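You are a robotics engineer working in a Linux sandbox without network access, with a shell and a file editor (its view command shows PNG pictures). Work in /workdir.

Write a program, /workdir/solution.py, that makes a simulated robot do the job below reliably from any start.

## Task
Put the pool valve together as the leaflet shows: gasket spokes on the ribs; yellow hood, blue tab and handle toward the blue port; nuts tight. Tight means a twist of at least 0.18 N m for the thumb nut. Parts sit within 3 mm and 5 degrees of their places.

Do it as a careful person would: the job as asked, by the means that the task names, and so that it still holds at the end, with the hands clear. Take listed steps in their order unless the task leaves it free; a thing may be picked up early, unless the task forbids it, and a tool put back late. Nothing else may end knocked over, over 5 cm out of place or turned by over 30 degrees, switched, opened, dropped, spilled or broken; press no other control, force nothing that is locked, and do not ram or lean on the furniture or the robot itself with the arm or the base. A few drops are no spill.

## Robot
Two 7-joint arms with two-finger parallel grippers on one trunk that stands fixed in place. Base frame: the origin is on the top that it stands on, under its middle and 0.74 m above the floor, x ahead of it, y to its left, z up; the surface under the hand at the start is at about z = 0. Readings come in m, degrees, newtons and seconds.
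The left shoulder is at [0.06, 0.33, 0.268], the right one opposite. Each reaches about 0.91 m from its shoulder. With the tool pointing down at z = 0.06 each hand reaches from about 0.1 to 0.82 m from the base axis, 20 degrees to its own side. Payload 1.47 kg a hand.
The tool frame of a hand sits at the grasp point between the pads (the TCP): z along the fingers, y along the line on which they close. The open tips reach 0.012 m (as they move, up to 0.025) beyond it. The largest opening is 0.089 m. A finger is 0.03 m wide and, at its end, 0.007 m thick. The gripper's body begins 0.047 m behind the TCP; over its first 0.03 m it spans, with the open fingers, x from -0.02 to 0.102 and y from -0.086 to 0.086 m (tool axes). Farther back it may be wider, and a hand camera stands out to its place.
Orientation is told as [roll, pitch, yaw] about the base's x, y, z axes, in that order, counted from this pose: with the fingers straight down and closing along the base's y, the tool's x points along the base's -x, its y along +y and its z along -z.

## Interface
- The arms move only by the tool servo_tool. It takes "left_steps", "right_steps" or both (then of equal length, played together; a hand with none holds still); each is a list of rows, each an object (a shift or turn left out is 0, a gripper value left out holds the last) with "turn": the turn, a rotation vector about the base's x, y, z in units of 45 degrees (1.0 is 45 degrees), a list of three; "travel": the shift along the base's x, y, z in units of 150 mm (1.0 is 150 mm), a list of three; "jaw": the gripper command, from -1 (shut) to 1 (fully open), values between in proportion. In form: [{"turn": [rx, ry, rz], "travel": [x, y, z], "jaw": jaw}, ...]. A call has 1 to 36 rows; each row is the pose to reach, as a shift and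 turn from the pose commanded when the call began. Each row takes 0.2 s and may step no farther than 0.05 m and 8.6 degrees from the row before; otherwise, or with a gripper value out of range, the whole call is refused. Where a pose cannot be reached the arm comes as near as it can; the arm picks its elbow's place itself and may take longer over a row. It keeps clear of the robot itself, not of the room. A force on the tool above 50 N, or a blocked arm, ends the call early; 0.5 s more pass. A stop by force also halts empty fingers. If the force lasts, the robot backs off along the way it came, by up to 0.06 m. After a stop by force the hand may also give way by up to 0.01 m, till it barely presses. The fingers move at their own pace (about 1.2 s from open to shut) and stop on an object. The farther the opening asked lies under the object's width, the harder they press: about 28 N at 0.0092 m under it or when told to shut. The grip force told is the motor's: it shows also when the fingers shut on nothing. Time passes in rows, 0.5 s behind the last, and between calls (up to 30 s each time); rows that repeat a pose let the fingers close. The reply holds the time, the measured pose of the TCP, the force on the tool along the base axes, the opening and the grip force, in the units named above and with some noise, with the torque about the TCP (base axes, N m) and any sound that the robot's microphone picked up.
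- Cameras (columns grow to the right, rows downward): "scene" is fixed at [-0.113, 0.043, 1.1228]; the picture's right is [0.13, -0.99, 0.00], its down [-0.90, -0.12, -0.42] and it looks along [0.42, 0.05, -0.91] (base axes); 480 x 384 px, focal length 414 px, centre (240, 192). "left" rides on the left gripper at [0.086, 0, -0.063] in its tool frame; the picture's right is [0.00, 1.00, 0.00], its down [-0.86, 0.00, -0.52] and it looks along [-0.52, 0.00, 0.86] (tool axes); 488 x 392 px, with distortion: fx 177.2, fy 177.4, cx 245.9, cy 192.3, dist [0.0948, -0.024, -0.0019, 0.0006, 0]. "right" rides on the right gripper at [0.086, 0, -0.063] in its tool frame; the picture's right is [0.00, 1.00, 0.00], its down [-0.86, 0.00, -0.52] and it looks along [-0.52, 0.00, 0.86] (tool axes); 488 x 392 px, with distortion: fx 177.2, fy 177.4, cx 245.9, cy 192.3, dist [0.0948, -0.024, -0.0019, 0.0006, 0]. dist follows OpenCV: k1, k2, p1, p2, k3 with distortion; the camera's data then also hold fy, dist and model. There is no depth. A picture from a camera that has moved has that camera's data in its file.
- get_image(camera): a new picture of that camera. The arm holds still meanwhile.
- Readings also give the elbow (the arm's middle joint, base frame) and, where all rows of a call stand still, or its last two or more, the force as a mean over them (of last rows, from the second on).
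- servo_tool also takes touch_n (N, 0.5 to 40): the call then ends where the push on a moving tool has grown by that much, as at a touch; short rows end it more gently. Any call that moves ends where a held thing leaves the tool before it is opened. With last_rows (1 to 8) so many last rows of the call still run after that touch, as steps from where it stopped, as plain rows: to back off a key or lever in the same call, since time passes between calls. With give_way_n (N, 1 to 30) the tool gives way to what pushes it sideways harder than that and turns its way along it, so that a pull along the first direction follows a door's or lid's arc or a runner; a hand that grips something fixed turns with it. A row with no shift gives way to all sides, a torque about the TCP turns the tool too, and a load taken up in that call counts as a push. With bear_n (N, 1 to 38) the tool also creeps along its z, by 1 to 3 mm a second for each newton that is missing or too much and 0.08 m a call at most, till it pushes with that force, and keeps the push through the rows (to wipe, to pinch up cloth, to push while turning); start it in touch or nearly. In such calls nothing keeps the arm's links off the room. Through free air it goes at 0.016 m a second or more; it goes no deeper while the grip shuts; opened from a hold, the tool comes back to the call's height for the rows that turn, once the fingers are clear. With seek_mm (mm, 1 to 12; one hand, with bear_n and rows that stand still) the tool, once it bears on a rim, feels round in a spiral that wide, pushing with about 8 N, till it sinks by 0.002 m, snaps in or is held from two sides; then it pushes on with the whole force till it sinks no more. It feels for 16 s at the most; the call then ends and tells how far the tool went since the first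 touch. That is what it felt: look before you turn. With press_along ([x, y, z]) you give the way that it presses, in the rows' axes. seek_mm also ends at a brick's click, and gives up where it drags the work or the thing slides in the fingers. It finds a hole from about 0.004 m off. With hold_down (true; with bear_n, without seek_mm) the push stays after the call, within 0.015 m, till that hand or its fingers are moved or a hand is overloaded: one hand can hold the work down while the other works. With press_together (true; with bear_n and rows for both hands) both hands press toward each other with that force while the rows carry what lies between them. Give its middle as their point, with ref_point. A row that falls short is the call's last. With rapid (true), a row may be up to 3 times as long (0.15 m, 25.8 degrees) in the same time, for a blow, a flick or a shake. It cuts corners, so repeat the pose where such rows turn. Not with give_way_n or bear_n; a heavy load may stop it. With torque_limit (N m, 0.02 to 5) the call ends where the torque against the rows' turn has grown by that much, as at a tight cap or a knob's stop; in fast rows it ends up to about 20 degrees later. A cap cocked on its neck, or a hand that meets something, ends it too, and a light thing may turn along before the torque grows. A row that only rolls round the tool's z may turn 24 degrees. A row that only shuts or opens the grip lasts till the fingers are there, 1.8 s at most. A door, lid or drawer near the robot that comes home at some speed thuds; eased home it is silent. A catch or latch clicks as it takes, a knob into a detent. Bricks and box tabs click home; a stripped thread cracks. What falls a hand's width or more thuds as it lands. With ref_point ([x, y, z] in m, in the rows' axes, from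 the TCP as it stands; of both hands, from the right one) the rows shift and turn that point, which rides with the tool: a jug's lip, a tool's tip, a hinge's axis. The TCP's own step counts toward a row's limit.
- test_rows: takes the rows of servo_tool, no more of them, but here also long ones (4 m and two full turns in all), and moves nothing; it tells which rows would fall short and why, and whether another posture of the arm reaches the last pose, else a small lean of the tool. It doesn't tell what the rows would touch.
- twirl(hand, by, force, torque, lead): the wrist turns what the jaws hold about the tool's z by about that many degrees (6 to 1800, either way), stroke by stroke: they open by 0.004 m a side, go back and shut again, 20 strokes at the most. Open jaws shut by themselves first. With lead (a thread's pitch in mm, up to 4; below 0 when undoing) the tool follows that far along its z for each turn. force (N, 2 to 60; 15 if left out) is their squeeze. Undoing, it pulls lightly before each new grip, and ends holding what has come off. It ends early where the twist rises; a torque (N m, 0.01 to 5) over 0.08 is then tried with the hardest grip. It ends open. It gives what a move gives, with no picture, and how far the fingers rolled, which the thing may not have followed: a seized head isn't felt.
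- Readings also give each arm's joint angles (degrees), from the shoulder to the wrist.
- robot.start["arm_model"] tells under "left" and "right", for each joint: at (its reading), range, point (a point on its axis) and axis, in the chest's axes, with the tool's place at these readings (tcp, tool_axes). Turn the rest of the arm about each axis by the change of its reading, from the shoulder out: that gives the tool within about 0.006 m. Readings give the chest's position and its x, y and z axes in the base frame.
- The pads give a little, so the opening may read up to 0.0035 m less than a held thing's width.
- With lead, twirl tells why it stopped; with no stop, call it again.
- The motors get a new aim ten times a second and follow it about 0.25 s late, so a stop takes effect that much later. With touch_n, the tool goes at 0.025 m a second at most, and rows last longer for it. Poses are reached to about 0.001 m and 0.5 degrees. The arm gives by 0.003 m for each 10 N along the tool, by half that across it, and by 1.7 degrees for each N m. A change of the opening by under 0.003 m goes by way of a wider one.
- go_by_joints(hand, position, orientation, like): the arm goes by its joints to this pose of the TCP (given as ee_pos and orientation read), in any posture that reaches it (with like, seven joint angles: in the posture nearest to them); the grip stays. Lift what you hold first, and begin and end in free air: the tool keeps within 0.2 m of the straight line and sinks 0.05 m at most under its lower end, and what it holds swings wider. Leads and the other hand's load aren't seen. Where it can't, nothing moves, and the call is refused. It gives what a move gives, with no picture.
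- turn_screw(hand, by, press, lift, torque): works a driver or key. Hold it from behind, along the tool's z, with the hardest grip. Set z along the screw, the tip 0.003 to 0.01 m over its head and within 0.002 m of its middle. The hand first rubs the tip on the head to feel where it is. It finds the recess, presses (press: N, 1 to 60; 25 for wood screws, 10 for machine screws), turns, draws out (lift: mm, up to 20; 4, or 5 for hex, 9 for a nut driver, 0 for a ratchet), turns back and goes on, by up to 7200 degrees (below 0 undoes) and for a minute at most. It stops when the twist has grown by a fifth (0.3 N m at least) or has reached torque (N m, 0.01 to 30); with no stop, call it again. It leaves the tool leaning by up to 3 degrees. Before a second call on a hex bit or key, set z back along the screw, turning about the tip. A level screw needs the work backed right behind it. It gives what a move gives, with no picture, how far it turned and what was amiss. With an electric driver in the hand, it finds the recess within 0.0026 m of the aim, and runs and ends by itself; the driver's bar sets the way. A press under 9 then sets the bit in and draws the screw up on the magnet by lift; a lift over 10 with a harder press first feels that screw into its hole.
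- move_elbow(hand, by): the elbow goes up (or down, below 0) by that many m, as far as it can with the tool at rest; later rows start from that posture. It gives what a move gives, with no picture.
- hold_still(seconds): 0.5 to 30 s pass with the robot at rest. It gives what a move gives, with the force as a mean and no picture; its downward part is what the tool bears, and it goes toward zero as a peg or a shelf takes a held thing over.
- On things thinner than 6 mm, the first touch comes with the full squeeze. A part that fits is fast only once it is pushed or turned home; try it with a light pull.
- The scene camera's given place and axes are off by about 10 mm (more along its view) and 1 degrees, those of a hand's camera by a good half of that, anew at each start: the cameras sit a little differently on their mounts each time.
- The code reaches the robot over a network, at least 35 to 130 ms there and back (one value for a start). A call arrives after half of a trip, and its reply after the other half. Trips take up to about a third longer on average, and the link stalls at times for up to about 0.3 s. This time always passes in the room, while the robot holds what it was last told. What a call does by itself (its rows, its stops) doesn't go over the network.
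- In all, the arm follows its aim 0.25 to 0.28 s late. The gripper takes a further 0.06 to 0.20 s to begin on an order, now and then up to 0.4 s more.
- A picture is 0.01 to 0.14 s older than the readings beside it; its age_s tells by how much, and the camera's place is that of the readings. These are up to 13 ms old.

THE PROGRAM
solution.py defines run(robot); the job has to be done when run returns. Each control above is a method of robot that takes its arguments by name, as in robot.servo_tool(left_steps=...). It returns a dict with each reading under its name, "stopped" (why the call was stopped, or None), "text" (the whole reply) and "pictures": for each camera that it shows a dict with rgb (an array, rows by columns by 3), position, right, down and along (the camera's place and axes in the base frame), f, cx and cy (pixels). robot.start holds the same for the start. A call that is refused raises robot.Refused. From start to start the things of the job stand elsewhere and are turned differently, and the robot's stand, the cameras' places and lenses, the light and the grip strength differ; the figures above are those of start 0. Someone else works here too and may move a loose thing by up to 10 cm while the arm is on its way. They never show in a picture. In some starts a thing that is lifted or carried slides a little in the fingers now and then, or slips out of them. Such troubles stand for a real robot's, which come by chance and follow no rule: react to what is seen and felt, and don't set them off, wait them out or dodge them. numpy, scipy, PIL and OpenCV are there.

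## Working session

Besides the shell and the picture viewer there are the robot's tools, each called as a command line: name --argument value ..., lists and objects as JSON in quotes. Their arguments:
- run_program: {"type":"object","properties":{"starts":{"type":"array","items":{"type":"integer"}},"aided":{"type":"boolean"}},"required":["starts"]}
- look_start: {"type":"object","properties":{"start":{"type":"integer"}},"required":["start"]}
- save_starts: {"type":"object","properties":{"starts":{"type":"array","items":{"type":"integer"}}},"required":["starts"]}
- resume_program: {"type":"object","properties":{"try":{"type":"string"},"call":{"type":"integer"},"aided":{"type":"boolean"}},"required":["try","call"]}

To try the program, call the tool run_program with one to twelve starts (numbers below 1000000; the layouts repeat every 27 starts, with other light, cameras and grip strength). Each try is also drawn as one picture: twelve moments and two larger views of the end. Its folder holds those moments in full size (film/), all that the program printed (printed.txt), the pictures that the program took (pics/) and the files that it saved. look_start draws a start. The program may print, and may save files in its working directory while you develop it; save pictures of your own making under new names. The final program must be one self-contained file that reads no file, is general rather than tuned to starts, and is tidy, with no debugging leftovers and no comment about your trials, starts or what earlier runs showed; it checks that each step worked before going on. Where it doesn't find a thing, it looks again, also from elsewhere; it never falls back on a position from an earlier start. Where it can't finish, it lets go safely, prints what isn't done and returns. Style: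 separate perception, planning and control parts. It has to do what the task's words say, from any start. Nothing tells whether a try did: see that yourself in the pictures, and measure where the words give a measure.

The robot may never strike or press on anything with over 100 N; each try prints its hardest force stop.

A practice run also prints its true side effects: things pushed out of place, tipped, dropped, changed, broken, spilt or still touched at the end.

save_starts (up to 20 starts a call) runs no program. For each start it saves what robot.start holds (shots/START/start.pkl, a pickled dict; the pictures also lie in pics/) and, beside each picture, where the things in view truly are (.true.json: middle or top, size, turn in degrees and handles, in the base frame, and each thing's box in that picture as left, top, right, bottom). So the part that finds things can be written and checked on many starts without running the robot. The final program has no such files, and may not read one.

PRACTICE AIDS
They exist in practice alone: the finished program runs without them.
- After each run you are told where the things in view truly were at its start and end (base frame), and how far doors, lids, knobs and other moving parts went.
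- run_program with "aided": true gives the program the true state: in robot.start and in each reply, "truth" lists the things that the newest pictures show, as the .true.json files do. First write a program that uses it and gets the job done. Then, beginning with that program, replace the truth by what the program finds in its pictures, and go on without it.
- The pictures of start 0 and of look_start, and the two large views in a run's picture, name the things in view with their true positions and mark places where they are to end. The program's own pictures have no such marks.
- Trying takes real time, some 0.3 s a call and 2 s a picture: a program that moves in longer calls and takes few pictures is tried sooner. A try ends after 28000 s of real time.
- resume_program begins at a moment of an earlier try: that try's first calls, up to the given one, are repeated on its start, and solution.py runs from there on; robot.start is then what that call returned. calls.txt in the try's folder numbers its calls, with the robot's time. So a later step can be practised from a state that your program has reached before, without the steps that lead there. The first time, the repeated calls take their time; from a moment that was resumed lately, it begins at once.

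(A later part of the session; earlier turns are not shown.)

```bash
cd /workdir; cat src/h_arm.py src/i_workplace.py src/f_reach.py
```

```text
# ======================================================================================
# Control: one arm
# ======================================================================================


class Setback(Exception):
    """A step went wrong in a way that a fresh look and another try may mend."""


def spaced(start, waypoints, speed):
    """Poses for the rows of a move through waypoints, gentle at both ends; speed is in m/s."""
    poses = [start] + list(waypoints)
    costs = [max(np.linalg.norm(b.p - a.p) / (0.2 * speed), np.linalg.norm(turn_between(a.R, b.R)) / 8.2, 1e-6)
             for a, b in zip(poses, poses[1:])]
    marks = np.r_[0, np.cumsum(costs)]
    paces = np.ones(int(np.ceil(marks[-1])) + (marks[-1] > 2))
    paces[[0, -1]] = 0.5
    times = np.minimum(np.cumsum(paces) / paces.sum() * marks[-1], marks[-1])
    p, R = stack(poses)
    places = np.stack([np.interp(times, marks, axis) for axis in p.T], 1)
    return [Pose(*pose) for pose in zip(places, Slerp(marks, Rotation.from_matrix(R))(times).as_matrix())]


class Arm:
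    """One arm with its gripper and camera, its latest readings and what it holds."""

    def __init__(self, robot, side):
        self.robot, self.side, self.camera, self.jaw = robot, side, Camera(), 1.0
        chest = Pose(robot.start["chest position"], np.array(robot.start["chest axes"]).T)
        self.linkage = Linkage(robot.start["arm_model"][side], chest)
        self.outward = np.sign(self.linkage.shoulder[1])
        self.held, self.grip, self.shortfalls = None, None, []
        self.read(robot.start)

    def read(self, reply):
        reading = {name[len(self.side) + 1:]: value for name, value in reply.items() if name.startswith(self.side + "_")}
        self.tool = Pose(reading["ee_pos"], Rotation.from_euler("xyz", reading["orientation"], True).as_matrix() @ DOWN)
        self.gap, self.joints = max(reading["finger_gap"], 0.0), np.array(reading["joint angles"])
        self.torque, self.stopped = np.array(reading["torque"]), reply["stopped"]
        if self.held:
            self.held.pose = self.tool @ self.grip.tool.inv
            if self.gap < max(0.5 * self.grip.width, self.grip.width - 0.009) or reading["gripper_force"] < 5:
                thing, self.held = self.held, None
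                thing.astray = True
                raise Setback(f"the {thing.kind.name} slipped out of the fingers")
        return not self.stopped

    def play(self, poses, **options):
        """Runs rows to these poses, counted from where the tool is; False if something stopped them."""
        origin = self.tool
        while poses:
            turns = np.array([turn_between(origin.R, pose.R) for pose in poses[:36]])
            count = int(np.cumprod(np.linalg.norm(turns, axis=1) < 170).sum())
            rows = [{"travel": ((pose.p - origin.p) / 0.15).tolist(), "turn": (turn / 45).tolist(), "jaw": self.jaw}
                    for pose, turn in zip(poses[:count], turns)]
            if not self.read(self.robot.servo_tool(**{self.side + "_steps": rows}, **options)):
                return False
            origin, poses = poses[count - 1], poses[count:]
            if poses and self.tool.apart(origin)[0] > 0.01:
                return False
        return True

    def move(self, *waypoints, speed=0.2, **options):
        return self.play(spaced(self.tool, waypoints, speed), **options)

    def trimmed(self, stroke):
        """The part of a stroke that the robot says it can do; the hand stands at its middle."""
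        halves = []
        for way in (1, -1):
            rows = [{"turn": [0, 0, way * turn / 45]} for turn in range(8, stroke.span // 2 + 8, 8)]
            short = re.search(r"fall short: row (\d+)", self.robot.test_rows(**{self.side + "_steps": rows})["text"])
            halves.append(8 * int(short[1]) - 16 if short else stroke.span // 2)
        if sum(halves) < SHORTEST_STROKE:
            self.shortfalls.append(self.tool)
            raise Setback(f"the {self.side} hand has no room to turn")
        return Stroke(stroke.cost, stroke.at(stroke.span / 2 - halves[0]), sum(halves))

    def roll(self, stroke, to, gap, **options):
        """Sets the fingers, then goes round a stud to so many degrees along a stroke; False if something stopped it."""
        self.aim_fingers(gap)
        degrees, shift = to - stroke.progress(self.tool), 0.6 * (stroke.at(to).p - self.tool.p)
        pace = 23 if stroke.start.tilt > 179 else 8.2
        rows = [{"travel": (share * shift / 0.15).tolist(), "turn": [0, 0, float(-share * degrees / 45)], "jaw": self.jaw}
                for share in np.linspace(0, 1, max(int(abs(degrees) / pace) + 2, 6))[:36]]
        return self.read(self.robot.servo_tool(**{self.side + "_steps": rows}, **options))

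    def settle(self, pose, way=Z):
        """Corrects what is left of the way to a pose; an error along `way` counts less."""
        for _ in range(4):
            off = pose.p - self.tool.p
            if np.linalg.norm(off - 0.5 * (off @ way) * way) > 0.7 * MM or self.tool.apart(pose)[1] > 0.5:
                self.move(pose, speed=0.05)
        note("  settled", self.tool.p - pose.p, turn_between(pose.R, self.tool.R))

    def go_by_joints(self, pose):
        """Goes to a pose in the usual posture; False if the robot cannot."""
        angles, joints = Rotation.from_matrix(pose.R @ DOWN).as_euler("xyz", True), self.linkage.solve([pose])[0][0]
        try:
            return self.read(self.robot.go_by_joints(
                hand=self.side, position=pose.p.tolist(), orientation=angles.tolist(), like=joints.tolist()))
        except self.robot.Refused:
            return False

    def aim_fingers(self, gap):
        """Sets the opening that the fingers take during the next rows."""
        self.jaw = float(np.clip(2 * gap / FULL_GAP - 1, -1, 1))

    def set_fingers(self, gap):
        self.aim_fingers(gap)
        return self.play([self.tool])

    def clasp(self, thing, grip):
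        """Shuts the fingers on a thing, which they centre between them; False if it is not there."""
        self.set_fingers(0.0)
        note("  clasp", thing.kind.name, self.gap, grip.width)
        width = max(self.gap, 7 * MM) if grip.makeshift else grip.width
        if not -4.5 * MM < self.gap - width < 1.8 * MM:
            return False
        holds = thing.pose.inv @ self.tool
        self.held = thing
        self.grip = Grip(holds @ Pose(Y * holds.inv(grip.point)[1]), grip.point, width, grip.opening,
                         clearance=-MM, makeshift=grip.makeshift)
        return True

    def let_go(self):
        self.held = None
        self.set_fingers(self.grip.opening)

    def rest(self, seconds=0.5):
        self.read(self.robot.hold_still(seconds=seconds))

    def look(self):
        self.rest()
        return View(self.robot.get_image(camera=self.side)["pictures"][self.side], self.camera, self.tool, self.gap)

# ======================================================================================
# Control: both arms, and looking about
# ======================================================================================


class Unfinished(Exception):
    """The job cannot go on."""


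class Workplace:
    """Moves the arms among the things, and keeps the scene up to date."""

    def __init__(self, robot):
        self.robot = robot
        self.arms = [Arm(robot, side) for side in ("left", "right")]
        self.scene = Scene([arm.linkage.shoulder for arm in self.arms])

    def other(self, arm):
        return self.arms[arm is self.arms[0]]

    def station(self, arm, heading, radius=0.4, height=0.3):
        """A pose on a circle round the arm's base, looking back toward it; the upper arm stands nearly upright."""
        heading *= arm.outward
        return facing((*(arm.linkage.shoulder[:2] + polar(radius, heading)), height), heading + 180, 5)

    def parking(self, arm):
        """A pose so high that the other arm can work underneath."""
        return self.station(arm, 10, 0.34, 0.56)

    def obstacles(self, arm, *without):
        """What an arm has to keep clear of, apart from the other arm's moving links."""
        own, other = (upright(*each.linkage.shoulder[:2]) for each in (arm, self.other(arm)))
        return self.scene.solids(*without) + self.scene.walls + [(OWN_COLUMN, own), (OTHER_COLUMN, other)]

    def planner(self, arm, *without):
        """A planner for one arm, with the other one parked."""
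        other = self.other(arm)
        parked = self.parking(other)
        cloud = arm_cloud(other.linkage, other.linkage.solve([parked])[0][0], parked, FULL_GAP)
        return Planner(arm.linkage, self.obstacles(arm, *without) + [cloud], self.scene.table, arm.shortfalls)

    def routes(self, thing, seat):
        return Routes({arm: self.planner(arm, thing) for arm in self.arms}, thing, seat)

    def travel(self, arm, goal, alone=True):
        """Swings a hand to a pose in free air; if it is to work alone, the other arm parks first."""
        other = self.other(arm)
        if alone:
            self.park(other)
        obstacles = self.obstacles(arm, arm.held) + [arm_cloud(other.linkage, other.joints, other.tool, other.gap)]
        load = arm.grip.tool.inv(arm.held.kind.shape.corners) if arm.held else np.zeros((0, 3))
        gap = arm.gap if arm.held else max(arm.gap, (arm.jaw + 1) / 2 * FULL_GAP)
        way = way_between(arm.linkage, arm.tool, goal, gap, load, obstacles)
        if way is None or goal.tilt < 110 or hand_clearances([goal], gap, obstacles)[0] < 0:
            arm.shortfalls.append(goal)
            raise Setback(f"the {arm.side} arm has no clear way")
        if arm.linkage.winding(arm.joints, arm.tool) > (2 if arm.held else 1):
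            height = 0.3 if arm.held else 0.25
            if arm.move(raised(way[0], height)) and arm.go_by_joints(raised(way[-2], height)):
                way = way[-2:]
        arm.move(*way, speed=0.24)
        note("travel", arm.side, goal, np.round(arm.tool.apart(goal), 4), arm.joints.round(), arm.linkage.solve([goal])[0][0].round(), arm.stopped)
        shift, turn = arm.tool.apart(goal)
        if shift > 0.008 or turn > 4:
            arm.shortfalls.append(goal)
            raise Setback(f"the {arm.side} arm did not get to its pose")

    def park(self, arm):
        if arm.tool.apart(self.parking(arm))[0] > 0.03:
            self.travel(arm, self.parking(arm), alone=False)

    def look_from(self, arm, poses):
        """A list with the view from the easiest of some poses; empty if the arm gets to none."""
        pose = self.planner(arm).best_look(poses)
        if pose is None:
            return []
        arm.aim_fingers(FULL_GAP)
        try:
            self.travel(arm, pose)
        except Setback:
            return []
        return [arm.look()]

    def sweep(self):
        """Views of the whole table; each hand goes outward only as far as it has seen the table reach."""
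        views = []
        for arm in sorted(self.arms, key=lambda arm: arm.outward * arm.tool.p[1]):
            own = [View(self.robot.start["pictures"][arm.side], arm.camera, arm.tool, arm.gap)]
            for heading in (-30, 5, 40):
                station = self.station(arm, heading)
                if heading < 0 or self.scene.table.inside(station(CAMERA.p)) > 0.12:
                    with suppress(Setback):
                        self.travel(arm, station, alone=False)
                    own.append(arm.look())
                    arm.camera.find_mount(own)
                    arm.camera.learn_tint(own)
                    self.scene.table = Table(views + own, self.scene.solids())
            views += own
            with suppress(Setback):
                self.park(arm)
        self.scene.fence_in()
        return views

    def circle(self, arm, centre):
        """Near views of a place from four sides."""
        out = centre - arm.linkage.shoulder
        heading, views = np.degrees(np.arctan2(out[1], out[0])) + 180, []
        for turn, pitch in ((135, 0), (45, -15), (-45, 10), (-135, 25))[::int(arm.outward)]:
            views += self.look_from(arm, [aimed_at(centre, 0.19, heading + turn * share, tip)
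                                          for share in (1, 1.15) for tip in (pitch, 15, 30)])
        return views

    def look_over(self, place, distance):
        """Views of a place from two sides, by the nearer arm if it can get there."""
        for arm in sorted(self.arms, key=lambda arm: np.linalg.norm(place - arm.linkage.shoulder)):
            out = place - arm.linkage.shoulder
            heading, views = np.degrees(np.arctan2(out[1], out[0])) + 180, []
            for side in (-1, 1):
                views += self.look_from(arm, [aimed_at(place, distance, heading + side * turn, pitch)
                                              for pitch in (10, -10, 25) for turn in (60, 30, 100)])
            if views:
                return views
        return []

    def find(self, name, near=()):
        """Looks for a missing thing round the places `near`, then round the valve, all over the table and on the valve."""
        scene, kind, best = self.scene, KINDS[name], (FAINT, None)
        low, high = scene.table.span
        spread = [np.array([x, y, 0.0]) for x in (0.45, 0.2, 0.66) for y in np.linspace(low + 0.2, high - 0.2, 5)]
        known = [*near, *(body.pose.p for body in scene.all("body"))]
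        spread.sort(key=lambda place: np.linalg.norm(place - known[0]) if known else 0)
        for place in known + spread + [body.middle for body in scene.all("body")]:
            views = self.look_over(np.array([*place[:2], 0.06 * scene.over_valve(place)]), 0.26)
            rating, pose = max(scene.sightings(views, kind, place), key=by_score, default=(0, None))
            note("find", name, place, rating, pose)
            if rating > FAINTEST:
                thing = Thing(kind, pose)
                closer = self.look_over(thing.middle, 0.16 + kind.shape.radius / 2) if rating < kind.sure else []
                if closer:
                    rating = scene.track(thing, *closer) * scene.trust(kind, thing.pose)
                best = max(best, (rating, thing), key=by_score)
            if best[0] > 0.8 * kind.sure:
                break
        if best[1] is None:
            raise Unfinished(f"the {name} is nowhere to be seen")
        scene.things.append(best[1])

    def survey(self):
        """Finds the valve body, sets the cameras right by it, and finds the parts."""
        scene, views = self.scene, self.sweep()
        scene.take_stock(views, ("leaflet", "body"))
        for name in scene.missing(("leaflet", "body")):
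            self.find(name)
        scene.refit_leaflet(views)
        for _ in range(3):
            centre = scene.one("body").pose((0, 0, 0.07))
            close = [view for arm in self.arms[::-1] for view in self.circle(arm, centre)]
            support = scene.calibrate(close)
            note("calibrated", support, scene.one("body").pose)
            if support > 0.28:
                break
        views += close
        scene.refit_leaflet(views)
        scene.table = Table(views, scene.solids())
        scene.take_stock(views)

    def close_in(self, arm, thing, grip):
        """Looks at a thing from beside and from over its grip; False if it turns out to lie otherwise than supposed."""
        over = drawn_back(thing.pose @ grip.tool, HOVER)
        j7 = arm.linkage.solve([over])[0][0, 6]
        views = self.look_from(arm, [over @ upright(0, 0, -0.01, -turn * np.sign(j7 + 1e-6))
                                     for turn in (80, 55, -80, -55) if abs(abs(j7) - turn) < 165])
        if hand_clearances([over], FULL_GAP, self.obstacles(arm))[0] > 0.004:
            arm.aim_fingers(FULL_GAP)
        else:
            arm.set_fingers(grip.opening)
        self.travel(arm, over)
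        if self.scene.track(thing, *views, arm.look()) < FAINT:
            thing.astray = True
            raise Setback(f"the {thing.kind.name} is not where it was seen")
        shift, turn = over.apart(drawn_back(thing.pose @ grip.tool, HOVER))
        return shift < 0.015 and turn < 10 and np.isfinite(self.planner(arm, thing).pick_costs(thing, [grip])[0])

    def regard(self, arm, *helpers, way=-Z):
        """Corrects by a look how the held thing sits in the fingers; gives the share of its edges that were found."""
        views = [looker.look() for looker in (arm, *helpers)]
        support = self.scene.refit_held(arm.held, arm.grip.point, views, way)
        arm.grip.tool = arm.held.pose.inv @ arm.tool
        return support

    def sight_pin(self, views, pin, seat):
        """Whether the views show the pin home; notes where on its way in it is, or else that it is astray."""
        rating, pose = self.scene.sight_among(views, pin, seat.part_way()) if views else (0.0, pin.pose)
        note("ON WAY", pin.kind.name, rating, pose, np.multiply(seat.miss(pose), (1e3, 1)), len(views))
        pin.pose, pin.astray = pin.kind.canonical(pose), rating < PLAIN
        return not pin.astray and seat.lacking(pose) < 2 * MM

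    def judge(self, views, thing, seat, *limits):
        """Whether the views show a part on its seat; if not, notes where it seems to be."""
        rating, pose = self.scene.finder(views, thing).sight(thing.kind, thing.pose, stiffness((2, 2, 3, 2, 2, 5)), THOROUGH)
        note("INSPECT", thing.kind.name, rating, pose, np.multiply(seat.miss(pose), (1e3, 1)), len(views))
        good = rating > FAINTEST and seat.fits(pose, *limits)
        if not good and len(views) > 1:
            thing.pose = thing.kind.canonical(pose)
        return good

    def inspect(self, arm, thing, seat):
        """Whether a part sits on its seat; a second look decides for the pin, and where the first leaves doubt."""
        arm.set_fingers(FULL_GAP)
        views, is_pin = [arm.look()], thing.kind.name == "pin"
        if not is_pin and self.judge(views, thing, seat, 0.003, 2.5):
            return True
        views += self.look_from(arm, [facing((*seat.pose.p[:2], 0.2), arm.tool.yaw + 180 + turn)
                                      for turn in (90, -90, 60, -60, 130, -130)])
        return self.sight_pin(views, thing, seat) if is_pin else self.judge(views, thing, seat)

# ======================================================================================
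# Planning: where the arms can go, and by which way
# ======================================================================================


def stack(poses):
    return np.array([pose.p for pose in poses]), np.array([pose.R for pose in poses])


def facing(place, yaw, pitch=0.0):
    """A tool pose with the camera looking toward `yaw`; a positive pitch makes it look more steeply down."""
    return Pose(place, rotation(Z, yaw) @ rotation(Y, pitch) @ DOWN)


def aimed_at(target, distance, yaw, pitch=0.0):
    """The tool pose that has a target in the middle of the picture."""
    tool = facing((0, 0, 0), yaw, pitch)
    return tool.shifted(target - (tool @ CAMERA)(distance * Z))


def drawn_back(tool, by):
    return tool.shifted(-by * tool.R[:, 2])


def raised(pose, height):
    """The pose, taken straight up to a height if it is lower."""
    return pose.shifted(Z * max(0.0, height - pose.p[2]))


class Linkage:
    """The joints of one arm."""

    def __init__(self, model, chest):
        self.zero, self.range = np.array(model["at"]), np.array(model["range"])
        self.points, self.axes = chest(model["point"]), unit(np.array(model["axis"]) @ chest.R.T)
        self.tool, self.shoulder = chest @ Pose(model["tcp"], np.array(model["tool_axes"]).T), self.points[0]

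    def forward(self, joints):
        """For rows of joint angles the tool's places and axes, and each joint's place and axis."""
        turns = np.radians(joints - self.zero)[..., None] * self.axes
        turns = Rotation.from_rotvec(turns.reshape(-1, 3)).as_matrix().reshape(-1, 7, 3, 3)
        R, p, points, axes = np.tile(np.eye(3), (len(turns), 1, 1)), 0, [], []
        for i in range(7):
            points.append(R @ self.points[i] + p)
            axes.append(R @ self.axes[i])
            R = R @ turns[:, i]
            p = points[-1] - R @ self.points[i]
        return R @ self.tool.p + p, R @ self.tool.R, np.stack(points, 1), np.stack(axes, 1)

    def solve(self, poses):
        """Joint angles with the elbow up for tool poses, and how many degrees they leave to a limit."""
        p, R = stack(poses)
        out = p - 0.2 * R[:, :, 2] - self.shoulder
        heading = np.degrees(np.arctan2(out[:, 1], out[:, 0]))
        joints = np.tile([0.0, 0, 0, 110, 0, 70, 0], (len(p), 1))
        joints[:, 0] = heading * np.sign(self.axes[0, 2])
        _, near, _, axes = self.forward(joints)
        joints[:, 6] = np.einsum("ni,ni->n", Rotation.from_matrix(R @ near.transpose(0, 2, 1)).as_rotvec(True), axes[:, 6])
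        for _ in range(40):
            at, near, points, axes = self.forward(joints)
            error = np.c_[p - at, 0.2 * Rotation.from_matrix(R @ near.transpose(0, 2, 1)).as_rotvec()]
            jacobian = np.concatenate([np.cross(axes, at[:, None] - points), 0.2 * axes], 2)
            upright_elbow = -0.3 * np.radians(joints) * (0, 0, 1, 0, 0.2, 0, 0)
            rest = error - np.einsum("nji,nj->ni", jacobian, upright_elbow)
            gram = jacobian.transpose(0, 2, 1) @ jacobian + 1e-5 * np.eye(6)
            step = np.degrees(upright_elbow + (jacobian @ np.linalg.solve(gram, rest[..., None]))[..., 0])
            joints = joints + step * 20 / np.maximum(np.abs(step).max(1, keepdims=True), 20)
            joints[:, 6] = wrap(joints[:, 6])
            joints[:, :6] = np.clip(joints[:, :6], *self.range[:6].T)
            if np.abs(step).max() < 0.1:
                break
        room = np.minimum(joints - self.range[:, 0], self.range[:, 1] - joints).min(1)
        return joints, np.where(np.linalg.norm(error, axis=1) < MM, room, -1)

    def winding(self, joints, tool):
        """How unlike the usual posture for a tool pose these joints are; above 1 the elbow or the wrist has wound up."""
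        usual = self.solve([tool])[0][0]
        elbows = self.forward(np.array([joints, usual]))[2][:, 3]
        return max(np.linalg.norm(elbows[0] - elbows[1]) / 0.1, np.abs(joints - usual)[4:].max() / 45)

    def balls(self, joints):
        """Centres and radii of balls that cover the wrist, the forearm and the elbow."""
        points = self.forward(joints)[2]
        elbow, wrist, flange = points[:, 3], points[:, 5], points[:, 6]
        centres = [flange, (flange + wrist) / 2] + [wrist + share * (elbow - wrist) for share in (0, 0.25, 0.5, 0.75, 1)]
        return np.stack(centres, 1), np.array([45, 62, 55, 55, 55, 60, 70]) * MM

    def clearances(self, joints, obstacles):
        """Per posture the arm's least distance to the table and to the obstacles other than its own base."""
        centres, radii = self.balls(joints)
        foreign = [(shape, pose) for shape, pose in obstacles if np.linalg.norm((pose.p - self.shoulder)[:2]) > 0.01]
        return np.minimum(clearances(centres, radii, foreign), (centres[..., 2] - radii).min(1) - RESTS_TOP)


@lru_cache(maxsize=None)
def hand_balls(gap):
    """Centres in the tool frame and radii of balls that cover the gripper and its camera."""
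    inner, tip, balls = gap / 2 / MM, tip_reach(gap) / MM, []
    for s in (-1, 1):
        balls += [(x, s * (inner + y), tip - z, 0) for x in (-15, -7.5, 0, 7.5, 15) for y in (0, 7.5) for z in (0, 8, 20, 34)]
        balls += [(x, s * (inner + 12.5), tip - z, 0) for x in (-9, 0, 9) for z in (9, 24)]
        balls += [(x, s * (inner + 11), tip - 46, 8) for x in (-8, 8)]
        balls += [(0, s * (inner + 19), tip - 53, 10), (0, s * (inner + 26), tip - 61, 10), (0, s * (inner / 2 + 30), -65, 14)]
    balls += [(0, y, -69, 22) for y in (-30, -15, 0, 15, 30)] + [(0, 0, z, 48) for z in (-110, -145, -180)]
    balls += [(86, 0, -65, 21), (65, 0, -92, 14), (-35, 0, -100, 26)]
    balls = np.array(balls) * MM
    return balls[:, :3], balls[:, 3]


class Cloud:
    """An obstacle made of balls."""

    def __init__(self, centres, radii):
        self.centres, self.radii = centres, radii
        self.corners = np.vstack([centres - radii[:, None], centres + radii[:, None]])

    def distance(self, points):
        return (np.linalg.norm(points[:, None] - self.centres, axis=2) - self.radii).min(1)


def arm_cloud(linkage, joints, tool, gap):
    """The room that a hand and its arm take up, with the berth that the robot keeps round their larger parts."""
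    (hand, hand_radii), (arm, arm_radii) = hand_balls(round(gap, 3)), linkage.balls(joints[None])
    shoulder = linkage.shoulder + np.outer((-0.085, 0.085), linkage.forward(joints[None])[3][0, 1])
    radii = np.r_[hand_radii, arm_radii, 0.05, 0.05]
    return Cloud(np.vstack([tool(hand), arm[0], shoulder]), radii + 0.02 * (radii > 0.02)), Pose()


def clearances(centres, radii, obstacles, enough=0.04):
    """Per row of balls the least distance to the (shape, pose) obstacles, counted up to `enough`."""
    result = np.full(centres.shape[:2], enough)
    radii = np.broadcast_to(radii, result.shape)
    for shape, pose in obstacles:
        local = pose.inv(centres)
        box = np.maximum(local - shape.corners.max(0), shape.corners.min(0) - local).max(2)
        near = box - radii < enough
        if near.any():
            distance = np.maximum(shape.distance(local[near]), box[near])
            result[near] = np.minimum(result[near], distance - radii[near])
    return result.min(1)


def carried(poses, points):
    """Tool-frame points at each of the tool poses."""
    p, R = stack(poses)
    return points @ R.transpose(0, 2, 1) + p[:, None]


def hand_clearances(poses, gap, obstacles):
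    centres, radii = hand_balls(round(gap, 3))
    return clearances(carried(poses, centres), radii, obstacles)


def hand_heights(poses, gap):
    centres, radii = hand_balls(round(gap, 3))
    return (carried(poses, centres)[..., 2] - radii).min(1)


def strains(linkage, poses, obstacles):
    """Per tool pose a cost that grows toward the arm's limits, and is infinite where the arm cannot be."""
    joints, room = linkage.solve(poses)
    free = linkage.clearances(joints, obstacles)
    cost = ramp(room, 45, 5) + ramp(room, 8, 1) + ramp(free, 0.04, 0.01) + 1.5 * ramp(joints[:, 3], 70, 25)
    return np.where((room > 1) & (free > 0.01), cost + 0.001 * np.abs(joints[:, 6]), np.inf)


def swing(linkage, start, goal, gap, load, obstacles):
    """A way between two tool poses: up, round by the joints as low as is safe, and down.

    `load` holds tool-frame points of what is carried. Gives the poses on the way, or None if there is no safe one.
    """
    centres, radii = hand_balls(round(gap, 3))
    centres, radii = np.vstack([centres, load]), np.r_[radii, np.zeros(len(load))]
    shares, best, least_at_ends = np.linspace(0, 1, 25), (-np.inf, None), None
    for height in np.arange(min(start.p[2], goal.p[2]), max(start.p[2], goal.p[2], 0.42) + 0.01, 0.02):
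        ends = [raised(start, height), raised(goal, height)]
        joints, room = linkage.solve(ends)
        between = joints[0] + shares[:, None] * (joints[1] - joints[0])
        p, R = linkage.forward(between)[:2]
        p[:, 2] = ends[0].p[2] + shares * (ends[1].p[2] - ends[0].p[2])
        way = [ends[0]] + [Pose(*pose) for pose in zip(p[1:-1], R[1:-1])] + [ends[1]]
        points = carried(way, centres)
        free = np.minimum.reduce([clearances(points, radii, obstacles), linkage.clearances(between, obstacles),
                                  (points[..., 2] - radii).min(1) - RESTS_TOP])
        least_at_ends = np.minimum(free[[0, -1]], 0.004) - 0.004 if least_at_ends is None else least_at_ends
        if (free[[0, -1]] < least_at_ends).any():
            break
        from_ends = np.linalg.norm(points - points[[0, -1], None], axis=3).max(2)
        wanted = np.minimum(0.032, (free[[0, -1], None] - 0.002 + 0.1 * from_ends).min(0))
        spare = (free - wanted).min()
        if spare > best[0] and room[1] >= 0 and free[-1] > 0 and (free > np.minimum(wanted, 0.006) - 0.002).all():
            best = spare, way + [goal]
            if spare >= 0:
                break
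    return best[1]


def out_from_under(points, body):
    """The shift along the table after which these points can rise past the flange and the ports of the valve."""
    away = unit((points.mean(0) - body.p) * (1, 1, 0))
    column = np.vstack([points + height * Z for height in np.arange(0.004, 0.09, 0.005)])
    shifts = (far * away for far in np.arange(0, 0.08, 0.005))
    return next((shift for shift in shifts if BODY.distance(body.inv(column + shift)).min() > 0.004), 0 * away)


def way_between(linkage, start, goal, *conditions):
    """One swing from pose to pose, else two by way of the open middle, else None."""
    way = swing(linkage, start, goal, *conditions)
    for place in ((0.34, goal.p[1], 0.26), (0.34, 0.0, 0.3), (0.34, start.p[1], 0.3)):
        if way is None:
            first = swing(linkage, start, Pose(place, goal.R), *conditions)
            second = first and swing(linkage, first[-1], goal, *conditions)
            way = second and first + second
    return way
```

```bash
cd /workdir; cat src/j_job.py
```

```text
# ======================================================================================
# Control: the job
# ======================================================================================

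NUT_TWISTS = (0.31, 0.23)
ROUND_NUT, ON_NUT = 0.033, 0.0215
HEADROOM = 0.025
VALVE_TOP = 0.155
MOST_TURNS = 30
PIN_OFFSETS = ((0, 2.5), (0, -2.5), (2.5, 1), (-2.5, 1), (0, 5))
LEAST_EDGES = {"nut": 0.36, "handle": 0.36, "pin": 0.36}


class Fitter:
    """Takes the parts one by one and fits them to the valve.

    It is `shaken` after a setback, and the valve is `jolted` after an insertion that did not succeed.
    """

    def __init__(self, robot):
        self.robot, self.place = robot, Workplace(robot)
        self.scene, self.arms, self.seats = self.place.scene, self.place.arms, []
        self.shaken = self.jolted = self.squared = False

    def grasp(self, arm, thing, grip):
        """Brings the fingers in from over a grip, and shuts them."""
        goal, views, thing.views = thing.pose @ grip.tool, thing.views, []
        if arm.tool.apart(drawn_back(goal, HOVER))[0] > 0.025:
            raise Setback(f"the {thing.kind.name} is not in front of the fingers")
        arm.aim_fingers(grip.opening)
        arm.move(drawn_back(goal, HOVER - 0.01), speed=0.01)
        if arm.move(drawn_back(goal, 0.012), touch_n=4):
            arm.settle(drawn_back(goal, 0.012))
            arm.move(goal, touch_n=4)
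        note("  at grip", (arm.tool.p - goal.p) * 1e3, arm.stopped)
        if arm.tool.apart(goal)[0] > grip.spare or not arm.clasp(thing, grip):
            thing.misses.append(goal)
            if thing.elusive and len(views) > 1:
                self.scene.table.redraw_rests(views, self.scene.solids(), thing.middle)
            arm.set_fingers(max(grip.opening, arm.gap + 0.004))
            arm.move(drawn_back(arm.tool, HOVER), speed=0.08)
            raise Setback(f"the fingers missed the {thing.kind.name}")
        thing.misses.clear()

    def parts_for(self, seat):
        name = seat.kind.name
        if not self.scene.loose(name):
            self.place.find(name)
        return sorted(self.scene.loose(name), key=lambda thing: np.linalg.norm(thing.middle - seat.pose.p))

    def fetch(self, parts, seat):
        """Takes up the first of the parts for a seat that a hand can get at, or first what lies on it or hems it in."""
        tops = [(self.scene.riders(part) + [part])[0] for part in parts]
        beside = self.scene.neighbours(tops[0])
        for thing in beside + tops if tops[0].elusive and len(tops[0].misses) > 1 else tops + beside:
            pick = self.place.routes(thing, seat if thing in parts else None).best_pick()
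            if pick:
                break
        else:
            tops[-1].astray = True
            raise Setback(f"there is no way to take the {tops[-1].kind.name} as it seems to lie")
        arm, grip = pick
        ready = self.place.close_in(arm, thing, grip)
        if thing in parts and seat.fits(thing.pose):
            self.confirm(arm, thing, seat)
        elif ready:
            self.grasp(arm, thing, grip)

    def lift(self, arm):
        """Takes the held thing clear of what it lay on, or back out of its seat."""
        thing = arm.held
        seat = next((seat for seat in self.unfilled() if seat.kind is thing.kind and seat.engages(thing.pose)), None)
        if seat:
            out = ((seat.goals[0].p + seat.back - thing.pose.p) @ seat.way) * seat.way
            if not arm.move(arm.tool.shifted(out), touch_n=15) and thing.kind.name == "pin":
                arm.let_go()
                thing.astray, thing.doubts = True, 0
                raise Setback("the pin is stuck")
        elif thing.bottom < RESTS_TOP:
            aside = out_from_under(thing.corners, self.scene.one("body").pose)
            if aside.any():
                arm.move(arm.tool.shifted(aside + 0.004 * Z), speed=0.04)
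        clear = (VALVE_TOP if self.scene.over_valve(thing.middle) else RESTS_TOP) + HEADROOM
        rise = clear - thing.bottom
        if rise > 0.005:
            arm.move(arm.tool.shifted(Z * min(0.01, rise / 2)), arm.tool.shifted(rise * Z), speed=0.08)

    def withdraw(self, arm, height):
        arm.move(arm.tool.shifted(Z * max(0.03, height - arm.tool.p[2])), speed=0.1)

    def hand_over(self, giver, leg):
        thing, taker = giver.held, self.place.other(giver)
        self.place.travel(giver, leg.goal @ giver.grip.tool)
        self.place.regard(giver)
        taker.aim_fingers(FULL_GAP)
        self.place.travel(taker, drawn_back(thing.pose @ leg.taken.tool, HOVER), alone=False)
        self.place.regard(giver, taker)
        self.grasp(taker, thing, leg.taken)
        giver.let_go()
        giver.move(drawn_back(giver.tool, HOVER), speed=0.1)

    def set_down(self, arm, goal):
        self.place.travel(arm, goal.shifted((RESTS_TOP + HEADROOM) * Z) @ arm.grip.tool)
        self.place.regard(arm)
        arm.move(goal @ arm.grip.tool, touch_n=4)
        thing = arm.held
        arm.let_go()
        thing.pose, thing.doubts = thing.kind.canonical(thing.pose), min(thing.doubts, 1)
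        self.withdraw(arm, 0.12)

    def line_up(self, arm, seat, goal):
        """Brings the held part to the start of its way in."""
        start = goal.shifted(seat.back)
        self.place.travel(arm, start.shifted(HEADROOM * Z) @ arm.grip.tool)
        if self.place.regard(arm, way=seat.way) < LEAST_EDGES.get(seat.kind.name, 0.27) and arm.held.returns < 2:
            arm.held.doubts, arm.held.returns = 2, arm.held.returns + 1
            raise Setback(f"the {seat.kind.name} is not held as planned")
        arm.move(start @ arm.grip.tool, speed=0.05)
        arm.settle(start @ arm.grip.tool, seat.way)

    def insert(self, arm, seat, goal):
        """Pushes the held part home; where it catches, looks whether it slid, and the next time also feels for the way.

        The cover is not moved sideways for that, as it would drag the rotor round, and the pin
        is tried at places round its hole instead.
        """
        along = seat.way.tolist()

        def left():
            note("  insert", (arm.held.pose.p - goal.p) * 1e3, turn_between(goal.R, arm.held.pose.R), arm.stopped)
            return (goal.p - arm.held.pose.p) @ seat.way

        def look():
            self.place.regard(arm, way=seat.way)

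        def seek():
            arm.play([arm.tool], bear_n=8, seek_mm=4, press_along=along)

        def twist():
            widest = 90 * MM / seat.kind.shape.radius * 2
            turns = widest * np.sin(np.linspace(0, 2 * np.pi, 25))
            arm.play([arm.tool.turned(rotation(seat.way, turn), arm.held.pose.p) for turn in turns], bear_n=5, press_along=along)

        def start_over(aside, higher):
            start = goal.shifted(seat.back + (aside * np.cross(seat.way, Z) + higher * Z) * MM) @ arm.grip.tool
            arm.move(arm.tool.shifted(((start.p - arm.tool.p) @ seat.way) * seat.way), start, speed=0.03)
            arm.settle(start, seat.way)

        feels = {"cover": [twist], "rotor": [seek, twist, seek], "handle": [seek, twist, seek]}.get(seat.kind.name, [seek])
        remedies = [look] + (feels if arm.held.doubts else [])
        if seat.kind.name == "pin":
            remedies = [partial(start_over, *offset) for offset in PIN_OFFSETS]
        for remedy in [None] + remedies:
            if remedy:
                remedy()
            if left() >= 2.5 * MM:
                push = 6 if remedy and seat.kind.name != "pin" else 3
                arm.move(arm.tool.shifted(seat.way * (left() + 0.002)), speed=left() / 4, touch_n=push)
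            if left() < 2.5 * MM:
                return
        arm.held.doubts += 2 if seat.kind.name == "pin" else 1
        raise Setback(f"the {seat.kind.name} did not go in")

    def push_home(self, arm, seat, flush, force):
        """Pushes the pin up to its head with the side of the shut fingers."""
        arm.set_fingers(0.0)
        arm.move(flush.shifted(0.003 * seat.way), touch_n=force)
        note("  pushed", (arm.tool.p - flush.p) * 1e3, arm.gap, arm.stopped)
        arm.move(arm.tool.shifted(-0.008 * seat.way), speed=0.05)

    def finish_pin(self, arm, seat):
        """Takes the fingers from beside the head of the inserted pin to behind it, and pushes it home."""
        flush = max(pushers(seat), key=lambda pose: pose.R[:, 0] @ arm.tool.R[:, 0])
        arm.set_fingers(0.032)
        arm.move(arm.tool.shifted(-0.025 * seat.way), speed=0.05)
        arm.move(flush.shifted(-0.012 * seat.way), speed=0.05)
        self.push_home(arm, seat, flush, 4)

    def push_on(self, pin, seat):
        """Pushes home a pin that has stayed part way in, harder the second time."""
        pin.doubts += 1
        back, poses = -(PIN_LODGED + 0.008) * seat.way, pushers(seat)
        cost, arm, flush = min(((cost + np.linalg.norm(pin.middle - arm.tool.p), arm, flush) for arm in self.arms
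                                for cost, flush in zip(self.place.planner(arm, pin).costs(poses, 0.0, back), poses)), key=by_score)
        if np.isfinite(cost):
            self.straddle(arm, pin, flush.shifted(back), 0.0)
            self.push_home(arm, seat, flush, 4 + 3 * pin.doubts)
            self.withdraw(arm, 0.195)
            self.confirm(arm, pin, seat)

    def straddle(self, arm, thing, tool, gap):
        """Lowers the parted fingers round a thing on the valve."""
        arm.aim_fingers(gap)
        self.place.travel(arm, tool.shifted(0.04 * Z))
        if not arm.move(tool, touch_n=4):
            thing.astray = not thing.placed
            raise Setback(f"the fingers met something beside the {thing.kind.name}")
        arm.settle(tool)

    def square_up(self, rotor):
        """Finds the flat of the rotor's stem by pinching it, and undoes any turn that the parts slid over it have given it."""
        self.jolted, self.squared, grips = False, True, on_stem_flat()
        cost, arm, grip = min(((cost + np.linalg.norm(rotor.middle - arm.tool.p), arm, grip) for arm in self.arms
                               for cost, grip in zip(self.place.planner(arm, rotor).pick_costs(rotor, grips), grips)), key=by_score)
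        if np.isinf(cost):
            return
        square = rotor.pose @ grip.tool
        self.straddle(arm, rotor, square, grip.opening)
        for turn in (0, 30, -30, 60, -60):
            if turn:
                arm.move(square.turned(rotation(Z, turn)))
            arm.set_fingers(0.0)
            note("  squared", arm.tool, arm.gap, arm.torque)
            on_flat = arm.gap < grip.width + 2 * MM
            if on_flat and turn:
                arm.move(square, torque_limit=0.8)
                note("  turned back", arm.tool, arm.gap, arm.torque, arm.stopped)
            arm.set_fingers(grip.opening)
            if on_flat:
                break
        self.withdraw(arm, 0.195)

    def wrench(self, arm, stroke, twist):
        """Turns a nut on slowly with the hardest grip; True if the twist at the wrist rose that high."""
        arm.roll(stroke, min(stroke.progress(arm.tool), stroke.span - SHORTEST_STROKE), ROUND_NUT)
        arm.set_fingers(0.0)
        note("  gripped", arm.tool, arm.gap, arm.torque)
        turns = [arm.tool.turned(rotation(Z, -turn)) for turn in np.linspace(0, SHORTEST_STROKE, 20)]
        arm.play(turns, torque_limit=float(max(twist - arm.torque[2], 0.1)))
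        note("  wrench", twist, arm.tool, arm.gap, arm.torque, arm.stopped)
        return "torque" in (arm.stopped or "")

    def tighten(self, nut, seat):
        """Runs a nut down its stud in long strokes with a light grip, and makes it tight; gives the arm that did it."""
        strokes = {arm: self.place.planner(arm, nut).best_stroke(seat, ROUND_NUT) for arm in self.arms}
        arm = min(self.arms, key=lambda arm: strokes[arm].cost + np.linalg.norm(nut.middle - arm.tool.p))
        stroke = strokes[arm]
        note("  strokes", arm.side, stroke.cost, stroke.start, stroke.span)
        if np.isinf(stroke.cost):
            raise Unfinished("no hand can turn a nut on its stud")
        self.straddle(arm, nut, stroke.at(stroke.span / 2), 0.04)
        stroke = arm.trimmed(stroke)
        note("  trimmed", stroke.start, stroke.span)
        for turned in range(0, 4500, stroke.span):
            arm.roll(stroke, 0, ROUND_NUT)
            free = arm.roll(stroke, stroke.span, ON_NUT, torque_limit=0.1)
            note("  stroke", arm.tool, stroke.progress(arm.tool), arm.gap, arm.joints.round())
            if arm.gap < ON_NUT + MM:
                nut.astray = True
                raise Setback("there is no nut on the stud")
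            if (not free or turned > 2600) and any(self.wrench(arm, stroke, twist) for twist in NUT_TWISTS):
                nut.pose = seat.pose
                arm.set_fingers(0.04)
                self.withdraw(arm, 0.17)
                return arm
        nut.doubts = 2
        raise Setback("a nut did not become tight")

    def confirm(self, arm, part, seat):
        """Finishes a part that lies on its seat, and checks it there."""
        if seat.kind.name == "nut":
            arm = self.tighten(part, seat)
        if not self.place.inspect(arm, part, seat):
            raise Setback(f"the {seat.kind.name} does not sit right")
        seat.part, part.placed, self.jolted = part, True, False
        for each in self.arms:
            each.shortfalls.clear()

    def carry_on(self, arm, seat):
        """Takes the held thing one leg further."""
        thing = arm.held
        self.lift(arm)
        leg = self.place.routes(thing, seat if thing.kind is seat.kind else None).next_leg(arm, arm.grip)
        if leg is None:
            raise Unfinished(f"the {thing.kind.name} cannot be brought to its place")
        if leg.taken:
            self.hand_over(arm, leg)
        elif not leg.seat:
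            self.set_down(arm, leg.goal)
        else:
            self.line_up(arm, seat, leg.goal)
            self.jolted = True
            self.insert(arm, seat, leg.goal)
            if seat.kind.name == "spring":
                arm.settle(leg.goal.shifted(MM * Z) @ arm.grip.tool)
            arm.let_go()
            if seat.kind.name == "pin":
                self.finish_pin(arm, seat)
            self.withdraw(arm, 0.17 if seat.kind.name == "nut" else 0.195)
            thing.pose, thing.doubts = Pose(seat.pose.p, leg.goal.R), 0
            self.confirm(arm, thing, seat)

    def recover(self, seat):
        """After a setback: frees the empty hands, and looks for what has gone astray."""
        for arm in self.arms:
            if not arm.held and arm.tool.p[2] < 0.18:
                arm.set_fingers(min(arm.gap + 0.01, FULL_GAP))
                self.withdraw(arm, 0.2)
        for thing in [thing for thing in self.scene.things if thing.astray]:
            if thing.kind.name == "pin" == seat.kind.name and seat.engages(thing.pose):
                self.place.sight_pin(self.place.look_over(seat.pose.p + seat.back / 2, 0.17), thing, seat)
            if thing.astray:
                self.scene.forget(thing)
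                self.place.find(thing.kind.name, [thing.middle])
        self.shaken = False

    def review(self, seat):
        """Checks that a failed insertion has left the part before it on its seat."""
        self.jolted = False
        views = self.place.look_over(seat.pose.p, 0.17)
        if views and not self.place.judge(views, seat.part, seat):
            seat.part.placed, seat.part = False, None

    def see_to_pin(self, pin, seat):
        """Pushes the pin if it is far enough in, else fetches it: by way of the table if it hangs out or has eluded the fingers."""
        if seat.lodges(pin):
            self.push_on(pin, seat)
        else:
            if seat.engages(pin.pose) or pin.on_rest and seat.turns > 1:
                pin.doubts = 2
            self.fetch([pin], seat)

    def advance(self, seat):
        """Does the next thing toward filling a seat."""
        holder = next((arm for arm in self.arms if arm.held), None)
        before = self.seats[self.seats.index(seat) - 1]
        if self.shaken:
            self.recover(seat)
        elif holder:
            self.carry_on(holder, seat)
        elif self.jolted and before.part and seat.kind.name in ("cover", "pin"):
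            self.review(before)
        elif seat.kind.name == "handle" and (self.jolted or not self.squared):
            self.square_up(self.seats[1].part)
        else:
            parts = self.parts_for(seat)
            if seat.kind.name == "nut" and seat.bears(parts[0]):
                self.confirm(None, parts[0], seat)
            elif seat.kind.name == "pin":
                self.see_to_pin(parts[0], seat)
            else:
                self.fetch(parts, seat)

    def unfilled(self):
        return [seat for seat in self.seats if not seat.part]

    def assemble(self):
        self.place.survey()
        self.seats = seats_on(self.scene.one("body").pose)
        while self.unfilled():
            seat = self.unfilled()[0]
            seat.turns += 1
            if seat.turns > MOST_TURNS:
                raise Unfinished(f"too many setbacks with the {seat.kind.name}")
            try:
                self.advance(seat)
            except (Setback, self.robot.Refused) as setback:
                print(f"Setback: {setback}.")
                note("SETBACK", setback)
                self.shaken = True

    def leave(self):
        """Puts down what a hand still holds, and takes both hands clear."""
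        for arm in self.arms:
            try:
                if arm.held:
                    with suppress(Setback):
                        self.lift(arm)
                if arm.held:
                    leg = self.place.routes(arm.held, None).next_leg(arm, arm.grip)
                    if leg:
                        self.set_down(arm, leg.goal)
                    else:
                        arm.move(arm.tool.shifted(-Z * arm.held.bottom), touch_n=4)
                        arm.let_go()
                if arm.tool.p[2] < 0.28:
                    self.withdraw(arm, 0.3)
            except Exception as reason:
                print(f"The {arm.side} hand could not be taken clear: {reason}.")


def run(robot):
    fitter = Fitter(robot)
    try:
        fitter.assemble()
        print("The valve is assembled.")
    except Exception as reason:
        note(traceback.format_exc())
        names = [seat.kind.name for seat in fitter.unfilled()] or ["any part"]
        print(f"Stopped: {reason}. Not fitted: {', '.join(names)}.")
    fitter.leave()
```

```bash
cd /workdir; sed -n 100,126p runs/047_start263/calls.txt; cat > solution.py <<'EOF'
def run(robot):
    print("START", robot.start["text"])
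    up = [{"travel": [0, 0, 0.05 * k], "jaw": -1} for k in range(1, 6)]
    print("TEST", robot.test_rows(left_steps=up)["text"])
    r = robot.servo_tool(left_steps=up)
    print("UP", r["text"])
    for name, v in (("x", [1, 0, 0]), ("y", [0, 1, 0]), ("-y", [0, -1, 0]), ("-x", [-1, 0, 0])):
        rows = [{"travel": [0.04 * k * c for c in v], "jaw": -1} for k in range(1, 4)]
        print("TEST", name, robot.test_rows(left_steps=rows)["text"])
    for by in (0.05, -0.05):
        try:
            print("ELBOW", by, robot.move_elbow(hand="left", by=by)["text"])
        except robot.Refused as e:
            print("refused", e)
    r = robot.servo_tool(left_steps=up)
    print("UP", r["text"])
EOF
```

```text
100 183.9 s servo_tool
101 185.0 s hold_still
102 185.2 s get_image
103 189.1 s servo_tool
104 190.3 s hold_still
105 190.4 s get_image
106 196.4 s servo_tool
107 199.7 s servo_tool
108 200.8 s hold_still
109 200.9 s get_image
110 204.2 s servo_tool
111 205.3 s hold_still
112 205.4 s get_image
113 207.7 s servo_tool
114 211.2 s servo_tool
115 212.0 s servo_tool
116 212.8 s servo_tool
117 213.7 s servo_tool
118 215.1 s servo_tool
119 216.3 s servo_tool
120 217.4 s servo_tool
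121 218.4 s servo_tool
122 219.3 s servo_tool
123 220.3 s servo_tool
124 221.2 s servo_tool
125 222.1 s servo_tool
126 223.0 s servo_tool
```

resume_program --try "047_start263" --call 122

```text
start 263: the program ran to its end; ended at 223 s after 9 calls; force stops 0; side effects: valve washer is still touched; picture: runs/048_start263/film.png
truly, at the start (base frame, m): spoked gasket middle [0.444, 0.313, 0.004], turned -89.0 degrees; valve rotor middle [0.227, 0.399, 0.052], turned -169.0 degrees; thrust washer middle [0.238, 0.253, 0.003], turned 125.0 degrees; valve spring middle [0.464, 0.43, 0.012], turned -68.0 degrees; valve cover middle [0.211, 0.037, 0.021], turned 65.0 degrees; valve handle middle [0.643, -0.171, 0.013], turned 123.0 degrees; handle pin middle [0.512, -0.093, 0.018], turned -111.0 degrees; thumb nut middle [0.413, -0.082, 0.009], turned 63.0 degrees; thumb nut middle [0.399, -0.307, 0.009], turned 147.0 degrees; thumb nut middle [0.274, -0.161, 0.009], turned -128.0 degrees; thumb nut middle [0.13, -0.221, 0.009], turned -55.0 degrees; pin holder middle [0.512, -0.093, 0.009], turned -111.0 degrees; handle rest middle [0.48, 0.026, 0.017], turned -90.0 degrees; leaflet middle [0.634, 0.227, 0.133], turned -88.0 degrees; gasket rest middle [0.34, 0.41, 0.006], turned -90.0 degrees
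truly, at the end (base frame, m): spoked gasket middle [0.34, 0.2, 0.054], turned -150.0 degrees; valve rotor middle [0.34, 0.201, 0.097], turned -90.0 degrees; thrust washer middle [0.237, 0.252, 0.018], turned 125.0 degrees; valve spring middle [0.464, 0.43, 0.012], turned -68.0 degrees; valve cover middle [0.211, 0.037, 0.021], turned 65.0 degrees; valve handle middle [0.643, -0.171, 0.013], turned 123.0 degrees; handle pin middle [0.512, -0.093, 0.018], turned -111.0 degrees; thumb nut middle [0.413, -0.082, 0.009], turned 63.0 degrees; thumb nut middle [0.399, -0.307, 0.009], turned 147.0 degrees; thumb nut middle [0.274, -0.161, 0.009], turned -128.0 degrees; thumb nut middle [0.13, -0.221, 0.009], turned -55.0 degrees; gasket rest middle [0.34, 0.41, 0.006], turned -90.0 degrees; rotor rest middle [0.34, 0.56, 0.011], turned -90.0 degrees; handle rest middle [0.48, 0.026, 0.017], turned -90.0 degrees; leaflet middle [0.634, 0.227, 0.133], turned -88.0 degrees; pin holder middle [0.512, -0.093, 0.009], turned -111.0 degrees
 the last pose)
ELBOW 0.05 clock: 221.6
left_ee_pos: [0.2375, 0.2593, 0.044]
left_orientation: [0.0, -40.6, -90.0]
left_contact_force: [0.2, 0.7, -0.6]
left_torque: [0.0, 0.01, 0.0]
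left_finger_gap: 0.0334
left_gripper_force: 27.9
left_joint angles: [19.3, -29.7, -45.7, 181.3, 27.9, 38.8, 45.8]
left_elbow: [-0.0362, 0.4054, 0.541]
left hand out of reach, approached as far as the arm can: row 1
right_ee_pos: [0.3936, -0.3873, 0.5581]
right_orientation: [0.0, 5.0, 170.2]
right_contact_force: [-0.5, 0.0, -0.3]
right_torque: [0.02, 0.0, -0.01]
right_finger_gap: 0.0888
right_gripper_force: 0.1
right_joint angles: [-21.7, -14.6, 8.4, 75.6, 2.7, 113.8, -2.5]
right_elbow: [0.0425, -0.314, 0.5657]
chest position: [0.0001, 0.0, 0.268]
chest axes: [[1.0, 0.0, 0.0], [0.0, 1.0, 0.0], [0.0, 0.0, 1.0]]
ELBOW -0.05 clock: 222.6
left_ee_pos: [0.2375, 0.2593, 0.044]
left_orientation: [0.0, -40.6, -90.0]
left_contact_force: [0.1, 0.1, -0.8]
left_torque: [0.01, 0.0, -0.01]
left_finger_gap: 0.0334
left_gripper_force: 27.7
left_joint angles: [19.3, -29.7, -45.7, 181.3, 27.9, 38.8, 45.8]
left_elbow: [-0.0362, 0.4054, 0.541]
left hand out of reach, approached as far as the arm can: row 1
right_ee_pos: [0.3936, -0.3873, 0.5581]
right_orientation: [0.0, 5.0, 170.2]
right_contact_force: [0.4, 0.0, 0.2]
right_torque: [-0.02, 0.0, 0.0]
right_finger_gap: 0.0888
right_gripper_force: 0.1
right_joint angles: [-21.7, -14.6, 8.4, 75.6, 2.7, 113.8, -2.5]
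right_elbow: [0.0425, -0.314, 0.5657]
chest position: [0.0001, 0.0, 0.268]
chest axes: [[1.0, 0.0, 0.0], [0.0, 1.0, 0.0], [0.0, 0.0, 1.0]]
UP clock: 223.4
left_ee_pos: [0.2375, 0.2593, 0.044]
left_orientation: [0.0, -40.6, -90.0]
left_contact_force: [-0.1, 0.1, 0.4]
left_torque: [-0.01, -0.01, 0.01]
left_finger_gap: 0.0334
left_gripper_force: 27.6
left_joint angles: [19.3, -29.7, -45.7, 181.3, 27.9, 38.8, 45.8]
left_elbow: [-0.0362, 0.4054, 0.541]
left hand out of reach, approached as far as the arm can: row 1 (row 1: the arm would meet the robot's body; short by 0.007 m and 0.0 degrees)
right_ee_pos: [0.3936, -0.3873, 0.5581]
right_orientation: [0.0, 5.0, 170.2]
right_contact_force: [1.5, 0.4, 0.3]
right_torque: [-0.03, -0.01, 0.0]
right_finger_gap: 0.0888
right_gripper_force: 0.1
right_joint angles: [-21.7, -14.6, 8.4, 75.6, 2.7, 113.8, -2.5]
right_elbow: [0.0425, -0.314, 0.5657]
left joints allow a turn about the tool's z of: [220.0, 0.0]
chest position: [0.0001, 0.0, 0.268]
chest axes: [[1.0, 0.0, 0.0], [0.0, 1.0, 0.0], [0.0, 0.0, 1.0]]
```

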